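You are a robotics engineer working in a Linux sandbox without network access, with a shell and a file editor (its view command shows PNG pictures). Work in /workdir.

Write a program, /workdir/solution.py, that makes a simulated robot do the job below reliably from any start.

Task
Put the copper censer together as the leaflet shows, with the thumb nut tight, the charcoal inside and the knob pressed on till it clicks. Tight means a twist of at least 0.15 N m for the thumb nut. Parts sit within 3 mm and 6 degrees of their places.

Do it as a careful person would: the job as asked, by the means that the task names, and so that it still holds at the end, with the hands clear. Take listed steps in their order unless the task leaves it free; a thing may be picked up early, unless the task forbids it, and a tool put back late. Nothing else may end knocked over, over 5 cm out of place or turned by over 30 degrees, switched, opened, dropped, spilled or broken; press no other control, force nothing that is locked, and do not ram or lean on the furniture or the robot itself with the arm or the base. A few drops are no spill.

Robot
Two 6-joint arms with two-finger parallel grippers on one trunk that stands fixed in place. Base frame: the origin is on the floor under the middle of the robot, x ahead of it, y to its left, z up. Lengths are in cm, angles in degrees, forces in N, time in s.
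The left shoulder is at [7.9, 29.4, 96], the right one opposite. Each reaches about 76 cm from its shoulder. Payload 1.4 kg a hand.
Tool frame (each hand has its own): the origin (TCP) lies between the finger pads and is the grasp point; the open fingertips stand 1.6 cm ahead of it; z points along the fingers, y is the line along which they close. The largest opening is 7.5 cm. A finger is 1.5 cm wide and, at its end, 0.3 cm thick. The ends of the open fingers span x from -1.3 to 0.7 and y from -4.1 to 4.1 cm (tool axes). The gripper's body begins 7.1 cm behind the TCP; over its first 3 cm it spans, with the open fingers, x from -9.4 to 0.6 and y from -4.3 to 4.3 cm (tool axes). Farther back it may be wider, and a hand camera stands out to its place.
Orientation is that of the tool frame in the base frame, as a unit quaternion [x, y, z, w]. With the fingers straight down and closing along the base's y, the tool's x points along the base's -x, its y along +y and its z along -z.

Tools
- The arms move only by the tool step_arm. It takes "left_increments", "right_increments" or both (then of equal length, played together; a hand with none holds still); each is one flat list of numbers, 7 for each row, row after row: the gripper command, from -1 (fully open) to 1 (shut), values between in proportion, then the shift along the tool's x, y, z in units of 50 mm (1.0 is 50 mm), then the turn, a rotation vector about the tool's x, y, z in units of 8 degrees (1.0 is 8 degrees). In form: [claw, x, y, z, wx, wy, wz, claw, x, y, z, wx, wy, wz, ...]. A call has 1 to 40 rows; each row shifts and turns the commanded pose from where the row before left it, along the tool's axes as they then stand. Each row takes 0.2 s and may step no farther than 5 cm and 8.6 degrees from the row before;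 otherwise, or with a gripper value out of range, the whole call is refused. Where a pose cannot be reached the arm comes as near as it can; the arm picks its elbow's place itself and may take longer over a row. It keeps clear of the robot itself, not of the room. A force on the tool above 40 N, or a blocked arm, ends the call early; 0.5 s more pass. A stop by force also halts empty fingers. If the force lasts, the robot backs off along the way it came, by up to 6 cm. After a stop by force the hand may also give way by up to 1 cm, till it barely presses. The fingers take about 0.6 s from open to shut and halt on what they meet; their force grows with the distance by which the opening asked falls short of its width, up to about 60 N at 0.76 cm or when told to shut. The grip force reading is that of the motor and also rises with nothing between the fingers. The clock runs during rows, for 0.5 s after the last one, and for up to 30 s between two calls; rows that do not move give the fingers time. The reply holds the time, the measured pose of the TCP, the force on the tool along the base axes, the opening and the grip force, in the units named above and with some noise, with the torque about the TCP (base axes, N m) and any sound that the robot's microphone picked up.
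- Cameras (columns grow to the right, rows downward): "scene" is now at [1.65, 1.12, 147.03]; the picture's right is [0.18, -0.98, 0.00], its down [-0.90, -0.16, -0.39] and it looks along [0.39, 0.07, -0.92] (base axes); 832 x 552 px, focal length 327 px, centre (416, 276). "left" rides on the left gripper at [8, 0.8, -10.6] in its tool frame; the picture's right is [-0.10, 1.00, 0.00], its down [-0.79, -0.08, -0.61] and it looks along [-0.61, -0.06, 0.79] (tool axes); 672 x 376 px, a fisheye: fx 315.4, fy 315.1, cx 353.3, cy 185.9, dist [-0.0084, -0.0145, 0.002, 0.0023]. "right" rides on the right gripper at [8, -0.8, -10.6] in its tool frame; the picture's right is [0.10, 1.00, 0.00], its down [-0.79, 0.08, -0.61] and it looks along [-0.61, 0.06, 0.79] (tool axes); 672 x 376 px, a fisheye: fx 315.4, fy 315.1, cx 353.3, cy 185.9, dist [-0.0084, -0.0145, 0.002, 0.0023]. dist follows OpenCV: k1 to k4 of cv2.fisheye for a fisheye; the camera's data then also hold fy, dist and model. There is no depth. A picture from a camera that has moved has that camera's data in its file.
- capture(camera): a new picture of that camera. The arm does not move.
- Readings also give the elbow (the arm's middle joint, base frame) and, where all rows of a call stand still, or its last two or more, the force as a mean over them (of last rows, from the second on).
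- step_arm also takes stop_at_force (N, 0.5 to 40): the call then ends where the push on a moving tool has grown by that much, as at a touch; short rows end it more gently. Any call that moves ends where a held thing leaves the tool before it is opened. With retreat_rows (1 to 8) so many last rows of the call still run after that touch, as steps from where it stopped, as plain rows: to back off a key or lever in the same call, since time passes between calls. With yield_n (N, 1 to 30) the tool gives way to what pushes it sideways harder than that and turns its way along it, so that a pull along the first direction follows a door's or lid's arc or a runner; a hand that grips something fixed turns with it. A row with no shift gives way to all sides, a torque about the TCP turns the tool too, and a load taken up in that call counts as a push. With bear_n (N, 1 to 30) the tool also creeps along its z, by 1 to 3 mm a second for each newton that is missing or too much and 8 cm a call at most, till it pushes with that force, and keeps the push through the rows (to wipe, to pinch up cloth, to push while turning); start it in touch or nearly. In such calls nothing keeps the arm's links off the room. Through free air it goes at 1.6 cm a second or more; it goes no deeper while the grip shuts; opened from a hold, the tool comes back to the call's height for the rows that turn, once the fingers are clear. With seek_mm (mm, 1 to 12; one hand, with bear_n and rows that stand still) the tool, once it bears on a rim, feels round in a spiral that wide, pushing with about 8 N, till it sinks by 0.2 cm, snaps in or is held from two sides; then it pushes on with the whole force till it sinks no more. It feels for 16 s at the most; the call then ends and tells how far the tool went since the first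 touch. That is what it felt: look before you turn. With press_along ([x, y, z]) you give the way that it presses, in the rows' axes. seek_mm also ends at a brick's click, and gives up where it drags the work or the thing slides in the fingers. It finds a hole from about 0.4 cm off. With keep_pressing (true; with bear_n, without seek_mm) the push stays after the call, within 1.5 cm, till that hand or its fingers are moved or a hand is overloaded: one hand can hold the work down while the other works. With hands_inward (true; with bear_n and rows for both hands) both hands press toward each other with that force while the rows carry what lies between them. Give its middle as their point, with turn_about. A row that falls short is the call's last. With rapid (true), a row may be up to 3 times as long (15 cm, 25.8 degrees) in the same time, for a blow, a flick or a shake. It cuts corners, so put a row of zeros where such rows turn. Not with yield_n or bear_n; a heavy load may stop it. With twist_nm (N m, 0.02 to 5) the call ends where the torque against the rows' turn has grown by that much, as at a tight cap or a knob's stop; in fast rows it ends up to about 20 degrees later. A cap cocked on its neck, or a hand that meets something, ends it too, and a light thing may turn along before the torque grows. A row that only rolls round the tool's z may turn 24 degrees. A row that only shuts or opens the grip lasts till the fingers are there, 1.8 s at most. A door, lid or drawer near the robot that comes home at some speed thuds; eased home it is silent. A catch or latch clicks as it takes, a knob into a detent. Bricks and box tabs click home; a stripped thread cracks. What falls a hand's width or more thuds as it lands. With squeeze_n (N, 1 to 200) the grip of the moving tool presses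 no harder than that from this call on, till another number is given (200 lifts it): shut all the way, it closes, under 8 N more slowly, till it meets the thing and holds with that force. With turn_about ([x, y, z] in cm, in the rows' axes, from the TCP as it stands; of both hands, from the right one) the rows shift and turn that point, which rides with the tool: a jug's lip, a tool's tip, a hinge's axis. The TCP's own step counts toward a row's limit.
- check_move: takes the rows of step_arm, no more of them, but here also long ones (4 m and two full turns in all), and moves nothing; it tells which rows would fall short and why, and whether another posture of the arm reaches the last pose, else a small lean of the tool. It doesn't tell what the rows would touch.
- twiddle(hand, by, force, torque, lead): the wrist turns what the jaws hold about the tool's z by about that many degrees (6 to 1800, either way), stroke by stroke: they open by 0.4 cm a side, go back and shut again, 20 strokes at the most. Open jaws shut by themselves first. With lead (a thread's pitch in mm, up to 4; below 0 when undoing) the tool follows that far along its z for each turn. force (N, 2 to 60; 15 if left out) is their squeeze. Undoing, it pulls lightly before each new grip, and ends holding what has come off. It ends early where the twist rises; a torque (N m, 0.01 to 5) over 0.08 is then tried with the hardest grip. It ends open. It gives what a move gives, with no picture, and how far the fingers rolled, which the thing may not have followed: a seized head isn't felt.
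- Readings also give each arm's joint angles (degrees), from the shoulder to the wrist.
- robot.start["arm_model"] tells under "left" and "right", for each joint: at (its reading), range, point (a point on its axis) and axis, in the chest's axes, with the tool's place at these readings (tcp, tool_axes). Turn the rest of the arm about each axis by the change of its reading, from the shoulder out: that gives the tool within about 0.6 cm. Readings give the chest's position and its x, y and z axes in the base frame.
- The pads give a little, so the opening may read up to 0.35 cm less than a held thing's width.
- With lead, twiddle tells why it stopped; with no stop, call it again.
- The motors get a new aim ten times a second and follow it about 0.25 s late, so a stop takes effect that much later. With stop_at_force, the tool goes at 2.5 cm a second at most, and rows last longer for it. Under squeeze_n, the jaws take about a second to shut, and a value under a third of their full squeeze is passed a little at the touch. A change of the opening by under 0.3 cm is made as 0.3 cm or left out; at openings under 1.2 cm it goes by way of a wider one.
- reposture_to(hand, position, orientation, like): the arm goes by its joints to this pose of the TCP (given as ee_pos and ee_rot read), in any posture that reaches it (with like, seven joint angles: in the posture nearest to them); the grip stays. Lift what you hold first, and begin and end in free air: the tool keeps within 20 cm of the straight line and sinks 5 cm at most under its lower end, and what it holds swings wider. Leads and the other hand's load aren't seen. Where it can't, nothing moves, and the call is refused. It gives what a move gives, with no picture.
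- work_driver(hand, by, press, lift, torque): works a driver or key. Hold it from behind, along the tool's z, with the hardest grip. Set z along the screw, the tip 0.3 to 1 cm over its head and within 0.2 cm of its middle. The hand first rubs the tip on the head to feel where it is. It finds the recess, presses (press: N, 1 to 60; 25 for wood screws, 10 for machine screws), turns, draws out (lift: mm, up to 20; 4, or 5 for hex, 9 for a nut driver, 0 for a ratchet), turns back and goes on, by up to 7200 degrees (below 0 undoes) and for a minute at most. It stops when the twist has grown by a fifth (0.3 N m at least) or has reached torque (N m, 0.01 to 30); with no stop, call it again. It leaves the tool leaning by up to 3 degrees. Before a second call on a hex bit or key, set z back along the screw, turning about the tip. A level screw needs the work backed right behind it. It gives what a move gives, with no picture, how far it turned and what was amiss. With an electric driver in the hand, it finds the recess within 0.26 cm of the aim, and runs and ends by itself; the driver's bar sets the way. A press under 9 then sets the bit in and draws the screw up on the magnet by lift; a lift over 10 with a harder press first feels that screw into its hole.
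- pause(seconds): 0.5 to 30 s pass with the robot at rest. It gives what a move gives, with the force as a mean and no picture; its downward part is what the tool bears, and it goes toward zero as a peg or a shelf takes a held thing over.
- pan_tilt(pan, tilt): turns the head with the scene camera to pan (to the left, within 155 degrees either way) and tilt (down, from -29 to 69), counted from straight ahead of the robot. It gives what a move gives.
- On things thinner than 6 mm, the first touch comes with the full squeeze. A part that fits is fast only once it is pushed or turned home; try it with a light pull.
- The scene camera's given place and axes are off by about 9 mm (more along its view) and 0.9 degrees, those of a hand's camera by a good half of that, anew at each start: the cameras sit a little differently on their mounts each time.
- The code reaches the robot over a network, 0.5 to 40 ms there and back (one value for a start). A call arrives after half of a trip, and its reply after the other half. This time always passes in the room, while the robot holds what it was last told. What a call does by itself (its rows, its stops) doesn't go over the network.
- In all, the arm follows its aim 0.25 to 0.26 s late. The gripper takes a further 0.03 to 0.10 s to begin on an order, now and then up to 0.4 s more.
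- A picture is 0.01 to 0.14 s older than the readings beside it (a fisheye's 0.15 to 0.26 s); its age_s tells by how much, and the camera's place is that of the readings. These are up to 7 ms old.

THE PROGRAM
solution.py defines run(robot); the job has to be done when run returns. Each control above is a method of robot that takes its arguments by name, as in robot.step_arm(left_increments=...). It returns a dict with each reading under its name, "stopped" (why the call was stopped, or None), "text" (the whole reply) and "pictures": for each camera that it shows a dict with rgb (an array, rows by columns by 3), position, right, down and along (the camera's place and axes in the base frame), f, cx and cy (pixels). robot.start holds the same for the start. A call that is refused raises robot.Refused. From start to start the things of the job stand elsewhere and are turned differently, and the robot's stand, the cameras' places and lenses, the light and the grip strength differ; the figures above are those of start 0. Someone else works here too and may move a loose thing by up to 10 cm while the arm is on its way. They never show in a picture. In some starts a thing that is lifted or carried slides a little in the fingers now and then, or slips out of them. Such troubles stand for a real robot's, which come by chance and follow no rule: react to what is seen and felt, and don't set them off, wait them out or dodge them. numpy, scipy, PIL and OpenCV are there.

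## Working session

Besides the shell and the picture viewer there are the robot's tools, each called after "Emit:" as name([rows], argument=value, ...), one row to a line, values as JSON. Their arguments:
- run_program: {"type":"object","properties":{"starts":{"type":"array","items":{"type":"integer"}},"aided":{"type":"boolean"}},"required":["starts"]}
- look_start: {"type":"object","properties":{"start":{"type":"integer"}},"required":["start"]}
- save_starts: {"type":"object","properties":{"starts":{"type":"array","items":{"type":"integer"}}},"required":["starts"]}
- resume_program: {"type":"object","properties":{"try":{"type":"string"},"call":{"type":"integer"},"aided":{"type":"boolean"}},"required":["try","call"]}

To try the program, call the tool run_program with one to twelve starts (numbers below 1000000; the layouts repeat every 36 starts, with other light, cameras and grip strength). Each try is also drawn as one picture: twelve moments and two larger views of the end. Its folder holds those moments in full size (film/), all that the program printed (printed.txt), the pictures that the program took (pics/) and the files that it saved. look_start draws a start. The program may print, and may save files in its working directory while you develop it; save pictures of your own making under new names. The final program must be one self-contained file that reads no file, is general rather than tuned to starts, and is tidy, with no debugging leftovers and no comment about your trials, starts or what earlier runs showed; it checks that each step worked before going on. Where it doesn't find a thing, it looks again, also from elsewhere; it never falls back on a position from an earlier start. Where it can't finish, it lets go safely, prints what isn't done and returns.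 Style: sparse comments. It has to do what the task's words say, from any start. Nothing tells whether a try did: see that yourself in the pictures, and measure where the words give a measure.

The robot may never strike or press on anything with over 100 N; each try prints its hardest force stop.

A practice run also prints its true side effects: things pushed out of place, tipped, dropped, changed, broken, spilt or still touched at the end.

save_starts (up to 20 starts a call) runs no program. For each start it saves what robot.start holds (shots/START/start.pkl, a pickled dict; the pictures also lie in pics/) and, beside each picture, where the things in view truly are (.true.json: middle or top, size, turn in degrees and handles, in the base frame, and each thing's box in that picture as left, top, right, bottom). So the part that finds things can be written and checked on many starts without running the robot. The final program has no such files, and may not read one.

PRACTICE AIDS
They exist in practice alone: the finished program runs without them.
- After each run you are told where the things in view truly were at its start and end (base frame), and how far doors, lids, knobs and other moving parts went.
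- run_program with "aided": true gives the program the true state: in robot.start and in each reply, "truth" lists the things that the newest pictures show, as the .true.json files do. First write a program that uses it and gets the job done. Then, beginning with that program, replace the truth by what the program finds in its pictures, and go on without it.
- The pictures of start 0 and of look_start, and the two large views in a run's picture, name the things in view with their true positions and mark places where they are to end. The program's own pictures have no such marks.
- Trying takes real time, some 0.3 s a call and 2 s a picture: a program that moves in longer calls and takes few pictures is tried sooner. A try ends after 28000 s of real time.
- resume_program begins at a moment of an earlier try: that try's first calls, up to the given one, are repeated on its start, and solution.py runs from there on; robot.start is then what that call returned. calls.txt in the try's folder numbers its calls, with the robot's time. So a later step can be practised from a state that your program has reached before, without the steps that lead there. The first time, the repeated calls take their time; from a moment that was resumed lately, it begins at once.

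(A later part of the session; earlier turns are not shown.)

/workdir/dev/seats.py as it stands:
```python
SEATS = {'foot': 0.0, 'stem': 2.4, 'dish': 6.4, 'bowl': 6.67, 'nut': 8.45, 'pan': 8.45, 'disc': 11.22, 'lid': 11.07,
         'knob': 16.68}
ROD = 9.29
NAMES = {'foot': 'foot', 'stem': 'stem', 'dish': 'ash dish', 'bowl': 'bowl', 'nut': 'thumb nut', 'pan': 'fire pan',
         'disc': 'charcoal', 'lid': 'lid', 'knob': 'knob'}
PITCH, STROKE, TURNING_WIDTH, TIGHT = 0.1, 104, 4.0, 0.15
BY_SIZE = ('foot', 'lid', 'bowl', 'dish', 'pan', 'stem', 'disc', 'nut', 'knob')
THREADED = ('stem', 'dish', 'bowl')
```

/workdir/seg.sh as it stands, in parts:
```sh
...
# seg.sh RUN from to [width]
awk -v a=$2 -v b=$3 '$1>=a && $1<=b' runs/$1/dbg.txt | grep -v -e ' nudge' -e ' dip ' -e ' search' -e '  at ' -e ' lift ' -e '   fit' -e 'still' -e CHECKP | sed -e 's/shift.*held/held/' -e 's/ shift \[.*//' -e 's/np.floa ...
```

```bash
cd /workdir; for r in 118 124 139 110 113 114; do echo == $r; awk '/STEP press the knob/,0' runs/031_start$r/dbg.txt | grep -e PICK -e peck -e press -e MISS -e '!' -e '   hold ' | sed -e 's/np.float64//g' -e 's/ rel .*//' -e 's/array.*])//' | awk '/hold/{h=$0; next} /MISS/{print h} {print}' | cut -c1-120 | tail -14; done
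```

```text
== 118
542 STEP press the knob on 1129 57
542 PICK knob (14, 0, (34.61539794012717), (22.501129867908727), ) right
570    peck [0. 0.] -> [0.04 0.07] -0.58
572    press 10 [-0.08 -0.03 -0.71]
573    press 16 [-0.11  0.05 -0.79]
574    press 22 [-0.21  0.03 -1.15]
578    hold 0.95 [ 0.01 -0.   -0.03] [ 0.76  0.02 -0.14]
578    MISS [-0.03 -0.08 -0.46] TRUE knob off [0.1 0. ] z 0.27 tilt 6
584    peck [-0.13 -0.02] -> [-0.02 -0.02] -0.56
586    press 10 [-0.02 -0.07 -0.76]
587    press 16 [-0.04 -0.05 -0.83]
588    press 22 [-0.08 -0.09 -1.05]
592    hold 0.88 [-0.02  0.   -0.01] [ 1.15 -0.31 -0.19]
592    MISS [-0.03 -0.07 -0.54] TRUE knob off [0.1 0.1] z 0.27 tilt 7
== 124
575    hold 0.86 [ 0.07 -0.01 -0.08] [-0.27  0.13  0.03]
575    MISS [-0.05  0.21  0.22] TRUE knob off [0.1 0.3] z 0.87 tilt 6
585    peck [ 0.03 -0.01] -> [-0.2  -0.02] -0.05
587    press 10 [ 0.12  0.18 -0.17]
588    press 16 [ 0.1   0.22 -0.28]
589    press 22 [ 0.53  0.42 -1.35]
593    hold again 0.8363041877746582 0.64 [-0.   -0.08 -0.2 ] [-9.84  4.08  2.15]
593    MISS [ 0.84  0.41 -0.65] TRUE knob off [0.9 0.5] z 0.27 tilt 44
606    peck [ 0.07 -0.02] -> [-0.21  0.08] -0.64
608    press 10 [ 0.06  0.2  -0.8 ]
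609    press 16 [ 0.04  0.14 -0.95]
610    press 22 [-0.11  0.11 -1.56]
614    hold 0.8 [ 0.01  0.01 -0.04] [-0.43 -0.05  0.35]
614    MISS [ 0.31  0.14 -0.55] TRUE knob off [0.4 0.3] z 0.37 tilt 25
== 139
640 STEP press the knob on 1217 57
640 PICK knob (46, 0, (3.2096371577857674), (-36.915402246014075), ) left
671 PICK knob (14, 0, (-36.6166668777003), (-19.08409480593432), ) left
698    peck [0. 0.] -> [-0.09 -0.11] -0.08
700    press 10 [-0.18  0.   -0.93]
701    press 16 [-0.21 -0.08 -1.06]
702    press 22 [-0.35 -0.01 -1.57]
706    hold 0.97 [-0.02  0.01 -0.02] [ 1.42 -0.23 -0.34]
706    MISS [ 0.02 -0.01 -0.69] TRUE knob off [0.1 0. ] z 0.17 tilt 6
== 110
471 STEP press the knob on 1056 64
471 PICK knob (14, 0, (27.096737833539386), (29.79421814769327), ) right
495    peck [0. 0.] -> [0.08 0.01] -0.73
497    press 10 [-0.11 -0.02 -1.03]
498   ! step_arm None {'heard': 'snap'}
498    press 16 [-0.08 -0.05 -1.2 ]
502    hold 0.89 [-0.01  0.01 -0.02] [ 1.28 -0.27 -0.22]
502    MISS [ 0.01 -0.01 -0.8 ] TRUE knob off [0.  0.1] z -0.03 tilt 3
== 113
468 STEP press the knob on 1057 49
468 PICK knob (10, 0, (50.84607396970175), (37.57651757528346), ) right
493   ! step_arm None {'heard': 'snap'}
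493    peck [0. 0.] -> [ 0.09 -0.01] -0.65
495    press 10 [-0.08 -0.11 -0.7 ]
496    press 16 [-0.1  -0.15 -0.75]
497    press 22 [-0.15 -0.21 -1.05]
501    hold 0.94 [-0.   -0.01 -0.01] [ 0.5   0.24 -0.05]
501    MISS [ 0.01 -0.02 -0.79] TRUE knob off [0. 0.] z 0.07 tilt 0
== 114
589 STEP press the knob on 1184 54
589 PICK knob (10, 0, (43.21714639527228), (27.698807082525818), ) right
615    peck [0. 0.] -> [0.07 0.19] -0.85
617    press 10 [-0.14  0.1  -1.16]
618   ! step_arm None {'heard': 'snap'}
618    press 16 [-0.28  0.14 -1.51]
622    hold 0.93 [ 0.04 -0.02 -0.09] [ 1.05  0.39 -0.12]
622    MISS [-0.02 -0.07 -0.69] TRUE knob off [0.1 0. ] z 0.07 tilt 3
```

```bash
cd /workdir; ls; wc -l dev/*.py; cat build.sh
```

```text
build.sh
dev
dev_ctx4
ov.sh
pics
runs
seg.sh
sh2.sh
shots
show.sh
solution.py
start0
    74 dev/base.py
   147 dev/bench.py
    87 dev/bundle.py
     3 dev/ck.py
     3 dev/ck_018_197.py
    61 dev/dbg.py
    24 dev/errmodel.py
    49 dev/fingers.py
    49 dev/fingfit.py
   213 dev/hands.py
    86 dev/lib.py
    13 dev/looks.py
     3 dev/mkres.py
    17 dev/mont.py
   331 dev/motion.py
   196 dev/motion_old.py
   200 dev/plan.py
    35 dev/plantest.py
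    20 dev/plot.py
     8 dev/seats.py
    20 dev/shapes.py
   125 dev/sight.py
    55 dev/survey.py
    21 dev/t1.py
    15 dev/t2.py
     5 dev/t3.py
    25 dev/t4.py
   283 dev/task.py
    13 dev/top.py
    16 dev/tq.py
   174 dev/vision.py
    37 dev/x1.py
    38 dev/x2.py
    11 dev/x3.py
    22 dev/x4.py
  2479 total
#!/bin/bash
cd /workdir/dev
cat motion.py vision.py shapes.py seats.py sight.py fingers.py survey.py bench.py plan.py hands.py task.py dbg.py $@ > ../solution.py
python3 -c "import ast;ast.parse(open('/workdir/solution.py').read())"
```

```bash
cd /workdir; cat dev/task.py
```

```text
class Builder(Handler):
    """Puts the censer together."""

    def seat(self, name):
        return np.r_[self.parts['foot'].at[:2], TABLE + SEATS[name]]

    def make_room(self, site):
        """Bring the foot to the site, and move each part that the censer would bar."""
        for _ in range(8):
            moves = self.clearing_moves(site)[1]
            if not moves:
                break
            self.shift_part(*moves[0])
            if moves[0][0].name == 'foot':
                site = self.seat('foot')

    def place_foot(self):
        site = self.choose_site()
        dbg('site', site)
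        self.make_room(site)
        if np.linalg.norm(site - self.seat('foot')) > 2:
            raise Trouble('the foot is not where both hands can work on it')

    def fetch(self, name):
        part = self.parts[name]
        self.make_room(self.seat('foot'))
        for _ in range(3):
            route = self.next_move(part, self.seat('foot'), self.others(part))
            if not route:
                break
            self.pick(part, route)
            if route.end[2] > TABLE + 1:
                return route
            self.put_down(route.arm, route.end, route.end_yaw)
        raise Trouble(f'there is no way to bring the {NAMES[name]} to the censer')

    def hover(self, arm, base, z, yaw):
        """Hold the part a little above the level z, over the axis of the part `base`."""
        top = max(part.top() for part in self.groups()[0])
        self.travel(arm, *self.holding_pose(arm, np.r_[base.at[:2], max(z + 4.0, top + 2.0)], yaw))
        self.sight(arm, base)
        for _ in range(3):
            arm.go(*self.within_reach(arm, *self.holding_pose(arm, np.r_[base.at[:2], z + 1.5], yaw)), step=0.6)
            self.sight(arm, base)
            miss = arm.held().at - np.r_[base.at[:2], z + 1.5]
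            dbg('   over', miss)
            if abs(miss[2]) < 0.7 and np.linalg.norm(miss[:2]) < 0.7:
                break

    def touch_down(self, arm, base, z, offset):
        arm.nudge(arm.hold.at, np.r_[base.at[:2] + offset, z], 0.06, 4)
        arm.dip(arm.hold.at, z - 0.7)

    def back_off(self, arm, base, z, yaw):
        arm.dip(arm.hold.at, z + 1.2)
        self.sight(arm, base)
        p, R = self.within_reach(arm, *self.holding_pose(arm, np.r_[base.at[:2], z + 1.5], yaw))
        if np.linalg.norm(turn_of(R @ arm.R.T)) > np.radians(3):
            arm.go(p, R)
            self.sight(arm, base)

    def peck(self, arm, base, z, yaw, test):
        """Set the held part down at the level z, each time where it most likely goes in, till the test says so."""
        steps = np.arange(-20, 21) * 0.025
        grid = np.stack(np.meshgrid(steps, steps), -1)
        ways = attitude(arm.heading(base.at), 0)[:2, :2]
        odds = np.exp(-0.5 * ((grid @ ways / (0.2, 0.11)) ** 2).sum(-1))
        self.hover(arm, base, z, yaw)
        for _ in range(14):
            offset = grid.reshape(-1, 2)[cv2.GaussianBlur(odds, (0, 0), 3).argmax()]
            self.touch_down(arm, base, z, offset)
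            tried = (arm.held().at - base.at)[:2]
            dbg('   peck', offset @ ways, '->', tried @ ways, round(arm.held().at[2] - z, 2))
            if test(arm, base, z):
                return
            odds *= 1 - 0.85 * np.exp(-(np.linalg.norm(grid - tried, axis=-1) / 0.13) ** 4)
            self.back_off(arm, base, z, yaw)
        raise Trouble(f'the {NAMES[arm.load.name]} does not go on')

    def centre(self, arm, base, z, yaw):
        """Set the held part down on the axis of `base`; what it misses by is made up for the next time."""
        offset = np.zeros(2)
        self.hover(arm, base, z, yaw)
        for attempt in range(12):
            self.touch_down(arm, base, z, offset)
            dbg('   peck', offset, '->', arm.held().at - np.r_[base.at[:2], z])
            aside, above = self.miss(arm, base, z)
            if above < 0.3 and aside < 0.11 + 0.015 * attempt:
                return
            offset = np.clip(offset - 0.7 * (arm.held().at - base.at)[:2], -0.5, 0.5)
            self.back_off(arm, base, z, yaw)
        raise Trouble(f'the {NAMES[arm.load.name]} does not come to the middle')

    def miss(self, arm, base, z):
        """Look how far the held part is from the level z on the axis of `base`: sideways and upward."""
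        self.sight(arm, base)
        miss = arm.held().at - np.r_[base.at[:2], z]
        dbg('   MISS', miss, tell(arm.load.name, base.name))
        return np.linalg.norm(miss[:2]), miss[2]

    def sunk(self, arm, base, z):
        if arm.held().at[2] > z - 0.4:
            arm.stir(1.0, 1.8)
            dbg('   stirred', arm.held().at - np.r_[base.at[:2], z])
        if arm.held().at[2] > z - 0.4:
            return False
        aside, above = self.miss(arm, base, z)
        return above < -0.4 and aside < 0.6

    def caught(self, arm, base, z):
        """Turn the nut on the rod's tip; a light pull then tells whether the thread has taken it."""
        arm.stir(1.0, 1.8)
        arm.follow(arm.orbit(arm.held().at, STROKE, arm.p, arm.R, -0.15), False)
        level = arm.held().at[2]
        arm.dip(arm.hold.at, level + 1.0)
        dbg('   pull', level - z, arm.held().at[2] - level)
        return arm.held().at[2] < level + 0.55

    def clicked(self, arm, base, z):
        """Press the knob ever harder till it clicks."""
        self.link.heard = ''
        arm.stir(1.0, 1.8)
        for force in (10, 16, 22):
            if 'snap' in self.link.heard or 'click' in self.link.heard:
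                break
            arm.press(arm.hold.at, force)
            dbg('   press', force, arm.held().at - np.r_[base.at[:2], z])
        arm.press(arm.hold.at, 12)
        arm.press(arm.hold.at, 1)
        aside, above = self.miss(arm, base, z)
        return above < -0.5 and aside < 0.5

    def sits(self, arm, part):
        """Look at a part on the censer, if need be also from lower down, and tell whether it is in its place."""
        for again in (False, True):
            if again:
                back = attitude(arm.yaw(), 0)[:, 0]
                arm.go(*self.within_reach(arm, arm.p + 3 * back + 0.5 * UP, attitude(arm.yaw(), max(arm.style[0] + 5, 28))))
            self.sight(arm, part)
            free = (0.3, 0.3, 0.02) if part.name in ('pan', 'disc') else 0.3
            seen, share = fit_body(arm.view, part, self.others(part), free, 0.2 if part.name in ('pan', 'disc') else 4)
            miss, tilt = seen.at - part.at, np.degrees(np.linalg.norm(seen.up[:2]))
            dbg('   SITS', part.name, miss, 'tilt', round(tilt, 1), round(share, 2), tell(part.name, 'bowl' if SEATS[part.name] > 8 else 'foot'))
            if share > 0.35 and (part.name in THREADED or np.linalg.norm(miss) < 0.2 and tilt < 4.5):
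                return True
        if share < 0.25:
            part.fitted, part.lost = False, True
            raise Trouble(f'the {NAMES[part.name]} is not on the censer')
        part.at = part.at + miss
        return False

    def fit(self, name, insert):
        """Fetch a part, put it on and let go; it is gripped anew for as long as it does not sit right."""
        part, route = self.parts[name], self.fetch(name)
        for _ in range(4):
            insert(route.arm, route.end_yaw)
            part.at[2] = TABLE + SEATS[name]
            self.let_go(route.arm, GRIPS[name].release)
            part.fitted = True
            self.withdraw(route.arm, part)
            part.at = self.seat(name)
            if self.sits(route.arm, part):
                checkpoint(self)
                return
            self.pick(part, route._replace(yaw=route.end_yaw))
        raise Trouble(f'the {NAMES[name]} does not sit right')

    def thread(self, arm, yaw):
        name, foot = arm.load.name, self.parts['foot']
        self.peck(arm, foot, TABLE + ROD, yaw, self.sunk)
        arm.grip(0, GRIPS[name].squeeze / 4)
        self.lower(arm, self.seat(name), yaw)
        self.miss(arm, foot, TABLE + SEATS[name])

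    def set_in(self, arm, yaw):
        self.centre(arm, self.parts['bowl'], TABLE + SEATS[arm.load.name], yaw)

    def cover(self, arm, yaw):
        self.peck(arm, self.parts['bowl'], self.parts['bowl'].top(), yaw, self.sunk)

    def press_on(self, arm, yaw):
        self.peck(arm, self.parts['lid'], self.parts['lid'].top(), yaw, self.clicked)

    def start_nut(self):
        route = self.fetch('nut')
        nut, foot = self.parts['nut'], self.parts['foot']
        self.peck(route.arm, foot, TABLE + ROD, route.end_yaw, self.caught)
        self.let_go(route.arm, GRIPS['nut'].release)
        nut.at, nut.fitted = np.r_[foot.at[:2], TABLE + ROD - 0.22], True

    def stroke(self, arm, angle, force, look):
        """Roll back, grip the nut and turn it by `angle`, pressing down with `force`; gives the twist read at the end."""
        nut, grip = self.parts['nut'], GRIPS['nut']
        pose = grasp_pose('nut', nut.at - UP * 0.1, arm.yaw(), grip.lean, 0)
        arm.follow(arm.orbit(nut.at, STROKE - angle, *pose), False)
        if look:
            self.sight(arm, nut)
        if abs((arm.p + arm.R @ PAD - nut.at)[2] - grip.height + 0.1) > 0.25:
            arm.dip(PAD, nut.at[2] + grip.height - 0.1)
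        arm.nudge(PAD, np.r_[nut.at[:2], (arm.p + arm.R @ PAD)[2]], 0.25, 2)
        miss = arm.p + arm.R @ PAD - nut.at
        arm.grip(0, grip.squeeze, 5)
        if abs(arm.width - grip.width) > 0.3:
            raise Trouble('the fingers missed the thumb nut')
        if force:
            arm.press(PAD, force)
        begun = arm.roll()
        arm.follow(arm.orbit(nut.at, STROKE, arm.p, arm.R, -0.12, 4 if force else 8), False, force)
        twist = self.link.state[arm.name + '_ft_torque'][2]
        nut.at[2] = max(nut.at[2] - PITCH * (arm.roll() - begun) / 360, TABLE + SEATS['nut'])
        dbg('   stroke', force, round(arm.roll() - begun), 'pad', miss, 'twist', twist, 'lag', (arm.aim - arm.q - arm.sag)[5].round(2), tell('nut', 'foot') if look else '')
        arm.press(PAD, 0)
        arm.grip(TURNING_WIDTH, rows=3)
        return twist

    def holds_twist(self, arm, idle):
        """The foot would spin before the nut is tight, so these short strokes press it onto the table."""
        good = 0
        for force in (12, 12, 18, 18):
            twist = self.stroke(arm, 55, force, True) - idle
            good += twist > TIGHT + 0.08
            if good == 2 or twist < 0.08:
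                break
        return good == 2

    def tighten(self):
        nut, lean = self.parts['nut'], GRIPS['nut'].lean
        arm = min(self.arms, key=lambda arm: np.linalg.norm(arm.p - nut.at))
        if np.linalg.norm(arm.p - nut.at) > 4:
            arm = min(self.arms, key=lambda arm: np.linalg.norm(nut.at[:2] - arm.base))
            arm.claw = 1 - 2 * TURNING_WIDTH / FULL_OPEN
            self.travel(arm, *grasp_pose('nut', nut.at + UP * 4, arm.heading(nut.at), lean, 0))
            self.sight(arm, nut)
            arm.go(*grasp_pose('nut', nut.at, arm.heading(nut.at), lean, 0), step=0.7)
        for stroke in range(22):
            near = nut.at[2] < TABLE + SEATS['nut'] + 0.2
            twist = self.stroke(arm, 2 * STROKE, 0, near or stroke % 2 == 0)
            idle = np.median(self.twists or [0.08])
            if not near:
                self.twists.append(twist)
            if (twist > idle + 0.06 or nut.at[2] == TABLE + SEATS['nut']) and self.holds_twist(arm, idle):
                nut.at = self.seat('nut')
                self.withdraw(arm, nut)
                self.look(arm); dbg('TIGHT', tell('nut', 'foot')); checkpoint(self)
                return
        raise Trouble('the thumb nut does not get tight')

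    def recover(self):
        """Free the hands and look for everything anew."""
        for arm in self.arms:
            if not arm.load:
                arm.press(PAD, 0)
                arm.grip(np.clip(arm.width + 1.2, 2.5, FULL_OPEN), rows=4)
        self.survey()
        for arm in self.arms:
            if arm.load:
                self.put_aside(arm)

    def persist(self, step, *arguments):
        for attempt in range(6):
            try:
                if attempt:
                    self.recover()
                return step(*arguments)
            except Trouble as trouble:
                dbg('RETRY', trouble)
                if attempt == 5:
                    raise

    def steps(self):
        return [('find the parts', self.get_bearings),
                ('stand the foot within reach', self.place_foot),
                ('put the stem on the rod', self.fit, 'stem', self.thread),
                ('put the ash dish on the rod', self.fit, 'dish', self.thread),
                ('put the bowl on the rod', self.fit, 'bowl', self.thread),
                ('start the thumb nut', self.start_nut),
                ('tighten the thumb nut', self.tighten),
                ('stand the fire pan in the bowl', self.fit, 'pan', self.set_in),
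                ('lay the charcoal on the pan', self.fit, 'disc', self.set_in),
                ('put the lid on', self.fit, 'lid', self.cover),
                ('press the knob on', self.fit, 'knob', self.press_on)]
```

```bash
cd /workdir; cat dev/motion.py
```

```text
from collections import namedtuple

import numpy as np
import cv2
from scipy.spatial.transform import Rotation

TABLE = 74.0
UP = np.array([0.0, 0.0, 1.0])
MOVING = [0, 1, 3, 4, 5, 6]
PLAY = np.array([0.45, 0.038, 0.037, 0.95, 0.85, 0.85])
GIVE = np.array([0, 0.009, 0.005, 0.02, 0.03, 0.03])
FULL_OPEN = 7.5


def turn(v):
    return cv2.Rodrigues(np.asarray(v, float))[0]


def turn_of(R):
    return Rotation.from_matrix(R).as_rotvec()


def unit(v):
    return v / np.linalg.norm(v, axis=-1, keepdims=True)


def eased(rows):
    """Shares of a move, one for each row, slow at both ends."""
    n = int(1.4 * rows) + 1
    u = np.arange(1, n + 1) / n
    return 0.25 * u + 0.75 * u * u * (3 - 2 * u)


def attitude(yaw, lean, bank=0.0):
    """Fingers down, then leaning by `lean` degrees toward the heading `yaw`."""
    R = Rotation.from_euler('ZXY', [yaw, bank, -lean], degrees=True).as_matrix()
    return R @ np.diag([-1.0, 1.0, -1.0])


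class Trouble(Exception):
    pass


class Arm:
    """One arm. Poses are true ones, as far as its camera tells; moves make up for the play in each joint."""

    def __init__(self, link, name):
        self.link, self.name = link, name
        model = link.state['arm_model'][name]
        chest = np.array(link.state['chest position'], float)
        self.zero = np.array(model['at'])[MOVING]
        self.limits = np.array(model['range'])[MOVING]
        self.points = np.array(model['point'])[MOVING] + chest
        self.axes = unit(np.array(model['axis'])[MOVING])
        self.tcp = np.array(model['tcp']) + chest
        self.tool = Rotation.from_matrix(np.array(model['tool_axes']).T).as_matrix()
        self.base = self.points[0, :2]
        self.side = 1 if self.base[1] > 0 else -1
        self.claw = -1.0
        self.shift, self.twist = np.zeros(3), np.zeros(3)
        self.sag, self.stiffness, self.weight = np.zeros(6), np.ones(6), 0.0
        self.doubt = np.diag(np.r_[[0.5] * 3, [0.05] * 3] ** 2)
        self.load = self.hold = self.style = self.mount = self.grey = None
        self.read()
        self.aim, self.seen_from = self.q.copy(), self.p

    def chain(self, q):
        """The tool's pose as the motors tell it, with each joint's axis and a point on that."""
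        R, t, axes, points = np.eye(3), np.zeros(3), [], []
        for a, p, d in zip(self.axes, self.points, np.radians(q - self.zero)):
            axes.append(R @ a)
            points.append(R @ p + t)
            Q = turn(a * d)
            t, R = t + R @ (p - Q @ p), R @ Q
        return R @ self.tcp + t, R @ self.tool, np.array(axes), np.array(points)

    def jacobian(self, q):
        p, R, axes, points = self.chain(q)
        return p + self.shift, turn(self.twist @ axes[3:]) @ R, np.vstack([np.cross(axes, p - points).T, axes.T])

    def fk(self, q):
        p, R, axes, _ = self.chain(q)
        return p + self.shift, turn(self.twist @ axes[3:]) @ R

    def ik(self, p, R, q=None, spare=0.0):
        """Joint angles for a pose, or None where it is out of reach."""
        q = np.array([-self.side * self.heading(p), 25, 90, 55, 90, 0] if q is None else q, float)
        weight = np.array([1, 1, 1, 20, 20, 20.0])
        low, high = self.limits[:, 0] + 2 + spare, self.limits[:, 1] - 2 - spare
        low[2] = 24 + 2 * spare
        for _ in range(25):
            p0, R0, J = self.jacobian(q)
            e, J = np.r_[p - p0, turn_of(R @ R0.T)] * weight, J * weight[:, None]
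            if np.abs(e).max() < 2e-3:
                return q
            d = np.degrees(np.linalg.solve(J.T @ J + 0.05 * np.eye(6), J.T @ e))
            q = np.clip(q + d * min(1, 25 / np.abs(d).max()), low, high)
        return None

    def heading(self, p):
        return np.degrees(np.arctan2(p[1] - self.base[1], p[0] - self.base[0]))

    def read(self):
        """Take the readings; the TCP's and the elbow's places refine the rounded joint angles."""
        s, n = self.link.state, self.name
        q = np.array(s[n + '_joint angles'])[MOVING]
        p, R, axes, points = self.chain(q)
        elbow = np.zeros((3, 6))
        elbow[:, :2] = np.cross(axes[:2], points[2] - points[:2]).T
        read = Rotation.from_quat(s[n + '_ee_rot']).as_matrix()
        A = np.vstack([np.cross(axes, p - points).T / 0.01, axes.T / 7e-4, elbow / 0.015, np.eye(6) / 5e-4])
        b = np.r_[(s[n + '_ee_pos'] - p) / 0.01, turn_of(read @ R.T) / 7e-4,
                  (s[n + '_elbow'] - points[2]) / 0.015, np.zeros(6)]
        self.q = q + np.degrees(np.linalg.lstsq(A, b, rcond=None)[0])
        self.p, self.R = self.fk(self.q)
        self.width = s[n + '_gripper_width']

    def correct(self, shift, twist):
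        self.shift = self.shift + shift
        self.twist = self.twist + np.linalg.solve(self.chain(self.q)[2][3:].T, twist)
        self.p, self.R = self.fk(self.q)

    def held(self):
        return self.hold.moved(self.R, self.p)

    def play(self, aims, **options):
        """Send a list of joint aims as rows."""
        for i in range(0, len(aims), 40):
            rows, (p0, R0) = [], self.chain(self.aim)[:2]
            for q in aims[i:i + 40]:
                p, R = self.chain(q)[:2]
                rows += [self.claw, *(R0.T @ (p - p0) / 5), *(np.degrees(turn_of(R0.T @ R)) / 8)]
                p0, R0 = p, R
            stopped = self.link.call('step_arm', **{self.name + '_increments': [float(v) for v in rows]}, **options)['stopped']
            self.aim = self.q.copy() if stopped else q
            self.check_load('left the tool' in (stopped or ''))
            if stopped:
                raise Trouble(stopped)

    def check_load(self, lost=False):
        if self.load and (lost or self.width < 0.5 * GRIPS[self.load.name].width):
            name, self.load, self.hold = self.load.name, None, None
            self.bear(0)
            raise Trouble(f'the {NAMES[name]} slipped out of the fingers')

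    def bear(self, weight):
        self.sag = self.sag + GIVE * self.jacobian(self.q)[2][2] * (weight - self.weight)
        self.weight = weight

    def usual_play(self, q):
        """Each joint's play; at the shoulder and the elbow it grows with the load that they bear."""
        p, _, _, points = self.chain(q)
        play = PLAY.copy()
        play[1:3] *= np.maximum(np.linalg.norm((p - points[1:3])[:, :2], axis=1), 18) * (1 + self.weight / 30)
        return play

    def follow(self, path, free=True, force=0.0):
        """Run through a joint path, leading each joint by its play in the way that it goes; press down with `force`."""
        start, begun, path = self.q.copy(), self.p, np.array(path)
        idle = np.abs(path - start).max(0) < 0.15
        lead = self.aim - start - self.sag + GIVE * self.jacobian(start)[2][2] * force
        anchor, aims = start.copy(), []
        for q in path:
            going, play = np.abs(q - anchor) > 0.06, self.usual_play(q) * self.stiffness
            wanted = np.where(going, np.sign(q - anchor) * play, np.clip(lead, -play, play))
            lead = lead + np.clip(wanted * ~idle - lead, -2.5, 2.5)
            anchor = np.where(going, q, anchor)
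            aims.append(np.where(idle, start, q) + self.sag + lead - GIVE * self.jacobian(q)[2][2] * force)
        self.play(self.in_steps(aims + aims[-1:]))
        if free:
            late = path[-1] - (path[-4] if len(path) > 3 else start)
            driven = ~idle & (np.abs(late) > 0.15) & (np.sign(late) == np.sign(lead))
            off = self.aim - self.q - self.sag
            miss = np.where(driven, path[-1] - self.q, off - np.clip(off, -1.3 * play, 1.3 * play))
            share = np.where(driven, np.clip(np.linalg.norm(self.p - begun) / 15, 0.2, 0.7), 0.7)
            self.sag = self.sag + (0.7 + share) / 2 * miss
            self.stiffness = np.clip(self.stiffness * (1 + np.sign(lead) * (0.7 - share) / 2 * miss / play), 0.6, 1.5)

    def in_steps(self, aims):
        out, last = [], self.aim
        for q in aims:
            (p0, R0), (p1, R1) = self.fk(last), self.fk(q)
            n = int(max(np.linalg.norm(p1 - p0) / 4.5, np.degrees(np.linalg.norm(turn_of(R0.T @ R1))) / 8)) + 1
            out += [last + (q - last) * (k + 1) / n for k in range(n)]
            last = q
        return out

    def line(self, p, R, step, q=None):
        """Joint path along a straight line, eased at both ends; None where part of it is out of reach."""
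        q = self.q if q is None else q
        p0, R0 = self.fk(q)
        w = turn_of(R @ R0.T)
        path = []
        for u in eased(max(np.linalg.norm(p - p0) / step, np.degrees(np.linalg.norm(w)) / (2.0 + step))):
            q = self.ik(p0 + u * (p - p0), turn(u * w) @ R0, q)
            if q is None:
                return None
            path.append(q)
        return path

    def sweep(self, goal, step=3.0, q=None):
        """Joint path straight in the joints."""
        q = self.q if q is None else q
        rows = max(np.linalg.norm(self.fk(goal)[0] - self.fk(q)[0]) / step, np.abs(goal - q).max() / (2.0 + step))
        return [q + u * (goal - q) for u in eased(rows)]

    def way(self, p, R, step, q=None):
        """A straight line where the arm can follow one, else a sweep; None where the pose is out of reach."""
        goal = self.ik(p, R)
        return self.line(p, R, step, q) or (None if goal is None else self.sweep(goal, step, q))

    def orbit(self, centre, roll, p, R, rise=0.0, step=8):
        """Joint path that turns the pose (p, R) about an upright axis till the hand's roll is about `roll`."""
        path, q, angle = [], self.q, self.roll() - roll
        off, askew = self.p - p, turn_of(self.R @ R.T)
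        for u in eased(abs(angle) / step):
            Q, fade = turn(np.radians(angle) * u * UP), max(1 - 2 * u, 0)
            q = self.ik(centre + Q @ (p + fade * off - centre) + UP * rise * u, Q @ turn(fade * askew) @ R, q)
            if q is None:
                break
            path.append(q)
        if not path:
            raise Trouble(f'the {self.name} arm has no room to turn')
        return path

    def roll(self):
        """The last joint's angle, clockwise as the hand looks."""
        return self.q[5] * np.sign(self.axes[5] @ self.tool[:, 2])

    def yaw(self):
        return np.degrees(np.arctan2(-self.R[0, 1], self.R[1, 1]))

    def go(self, p, R, step=1.5, free=True):
        path = self.way(p, R, step)
        if path is None:
            raise Trouble(f'the {self.name} arm cannot reach {np.round(p, 1)}')
        self.follow(path, free)

    def turns_to(self, point, goal):
        """The turns of the shoulder and the wrist alone that bring a point of the tool (tool axes) to `goal`."""
        q = self.q.copy()
        for _ in range(4):
            p, R, J = self.jacobian(q)
            J = J[:3] + np.cross(J[3:].T, R @ point).T
            q[[1, 3, 4]] += np.degrees(np.linalg.solve(J[:, [1, 3, 4]], goal - p - R @ point))
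        return q - self.q

    def nudge(self, point, goal, within=0.05, tries=6):
        """Set the wrist so that the shoulder alone will lower a point to `goal`. A run-up makes joints stop truly."""
        for done in range(tries):
            need = self.turns_to(point, goal) * [0, 0, 0, 1, 1, 0]
            need *= np.abs(need) > np.degrees(within / 24)
            if not need.any():
                return done == 0
            back = np.where(np.abs(need) < 1.5, need - 2.0 * (need != 0), 0)
            rows = int(np.abs(need - back).max() / 0.7) + 1
            self.follow([self.q + back * u for u in (0.5, 1, 1) if back.any()]
                        + [self.q + back + (need - back) * min(k / rows, 1) for k in range(1, rows + 2)])
            dbg('      nudge', need[3:5], '->', self.turns_to(point, goal)[3:5], 'stiff', self.stiffness[3:5])
        return False

    def dip(self, point, z, force=4.0):
        """Take a point to the level z by the shoulder alone, on an arc that the other joints' play cannot spoil."""
        way = np.sign((self.p + self.R @ point)[2] - z)
        for first in (True, False, False, False, False):
            lever = -self.jacobian(self.q)[2][2, 1]
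            left = way * np.degrees(((self.p + self.R @ point)[2] - z) / lever)
            beyond = way * (self.aim - self.q - self.sag)[1] - self.usual_play(self.q)[1] * self.stiffness[1]
            spare = force * lever * GIVE[1] - beyond
            if left < 0.2 or spare < 0.15:
                break
            if first:
                rows = int(left / 0.45) + 2
                self.follow([self.q + way * left * (k + 1) / rows * np.eye(6)[1] for k in range(rows)], False)
            else:
                self.play([self.aim + way * min(left + 0.2, spare, 0.7) * np.eye(6)[1]] * 2)
            dbg('      dip', (self.p + self.R @ point)[2] - z, 'aim-q', (self.aim - self.q)[1], 'sag', self.sag[1], 'play', self.usual_play(self.q)[1] * self.stiffness[1])

    def stir(self, small, large, turns=2):
        """Lead the wrist round a spiral from `small` to `large` degrees, and back to where it began."""
        u = np.arange(1, 6 * turns + 1) / (6 * turns)
        angle = 2 * np.pi * (turns * u + large)
        aims = np.tile(self.aim, (len(u) + 2, 1))
        aims[:-2, 3:5] += (small + (large - small) * u[:, None]) * np.c_[np.cos(angle), np.sin(angle)]
        self.play(list(aims))

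    def push(self, way, rows=2):
        """Move the aim by `way`, whatever the arm does: it gives way, so this sets how hard it presses."""
        step = np.degrees(np.linalg.solve(self.jacobian(self.q)[2], np.r_[way, 0, 0, 0]))
        self.play([self.aim + step * (k + 1) / rows for k in range(rows)])

    def press(self, point, force):
        """Push straight down with a point of the tool: each joint's aim leads by what its share of the force needs."""
        _, R, J = self.jacobian(self.q)
        lever = -(J[:3] + np.cross(J[3:].T, R @ point).T)[2]
        load = GIVE * lever * force
        goal = self.q + self.sag + load + np.clip(load, -self.usual_play(self.q), self.usual_play(self.q))
        self.play([self.aim + u * (goal - self.aim) for u in eased(max(np.abs(goal - self.aim).max(), 2))])

    def rest(self):
        """Wait till the arm has stopped creeping."""
        for _ in range(4):
            before = self.p
            self.link.call('pause', seconds=0.5)
            self.check_load()
            if np.linalg.norm(self.p - before) < 0.06:
                break

    def grip(self, width, squeeze=200, rows=2):
        self.claw = float(np.clip(1 - 2 * width / FULL_OPEN, -1, 1))
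        self.play([self.aim] * rows, squeeze_n=squeeze)


class Link:
    """The robot, with its newest readings."""

    def __init__(self, robot):
        self.robot, self.state, self.arms, self.heard = robot, robot.start, [], ''
        self.arms = [Arm(self, 'left'), Arm(self, 'right')]

    def call(self, control, **arguments):
        try:
            reply = getattr(self.robot, control)(**arguments)
        except self.robot.Refused as refusal:
            raise Trouble(f'{control} was refused: {refusal}') from refusal
        self.heard += str(reply.get('heard', ''))
        if 'left_ee_pos' in reply:
            self.state = reply
            for arm in self.arms:
                arm.read()
        return reply
```

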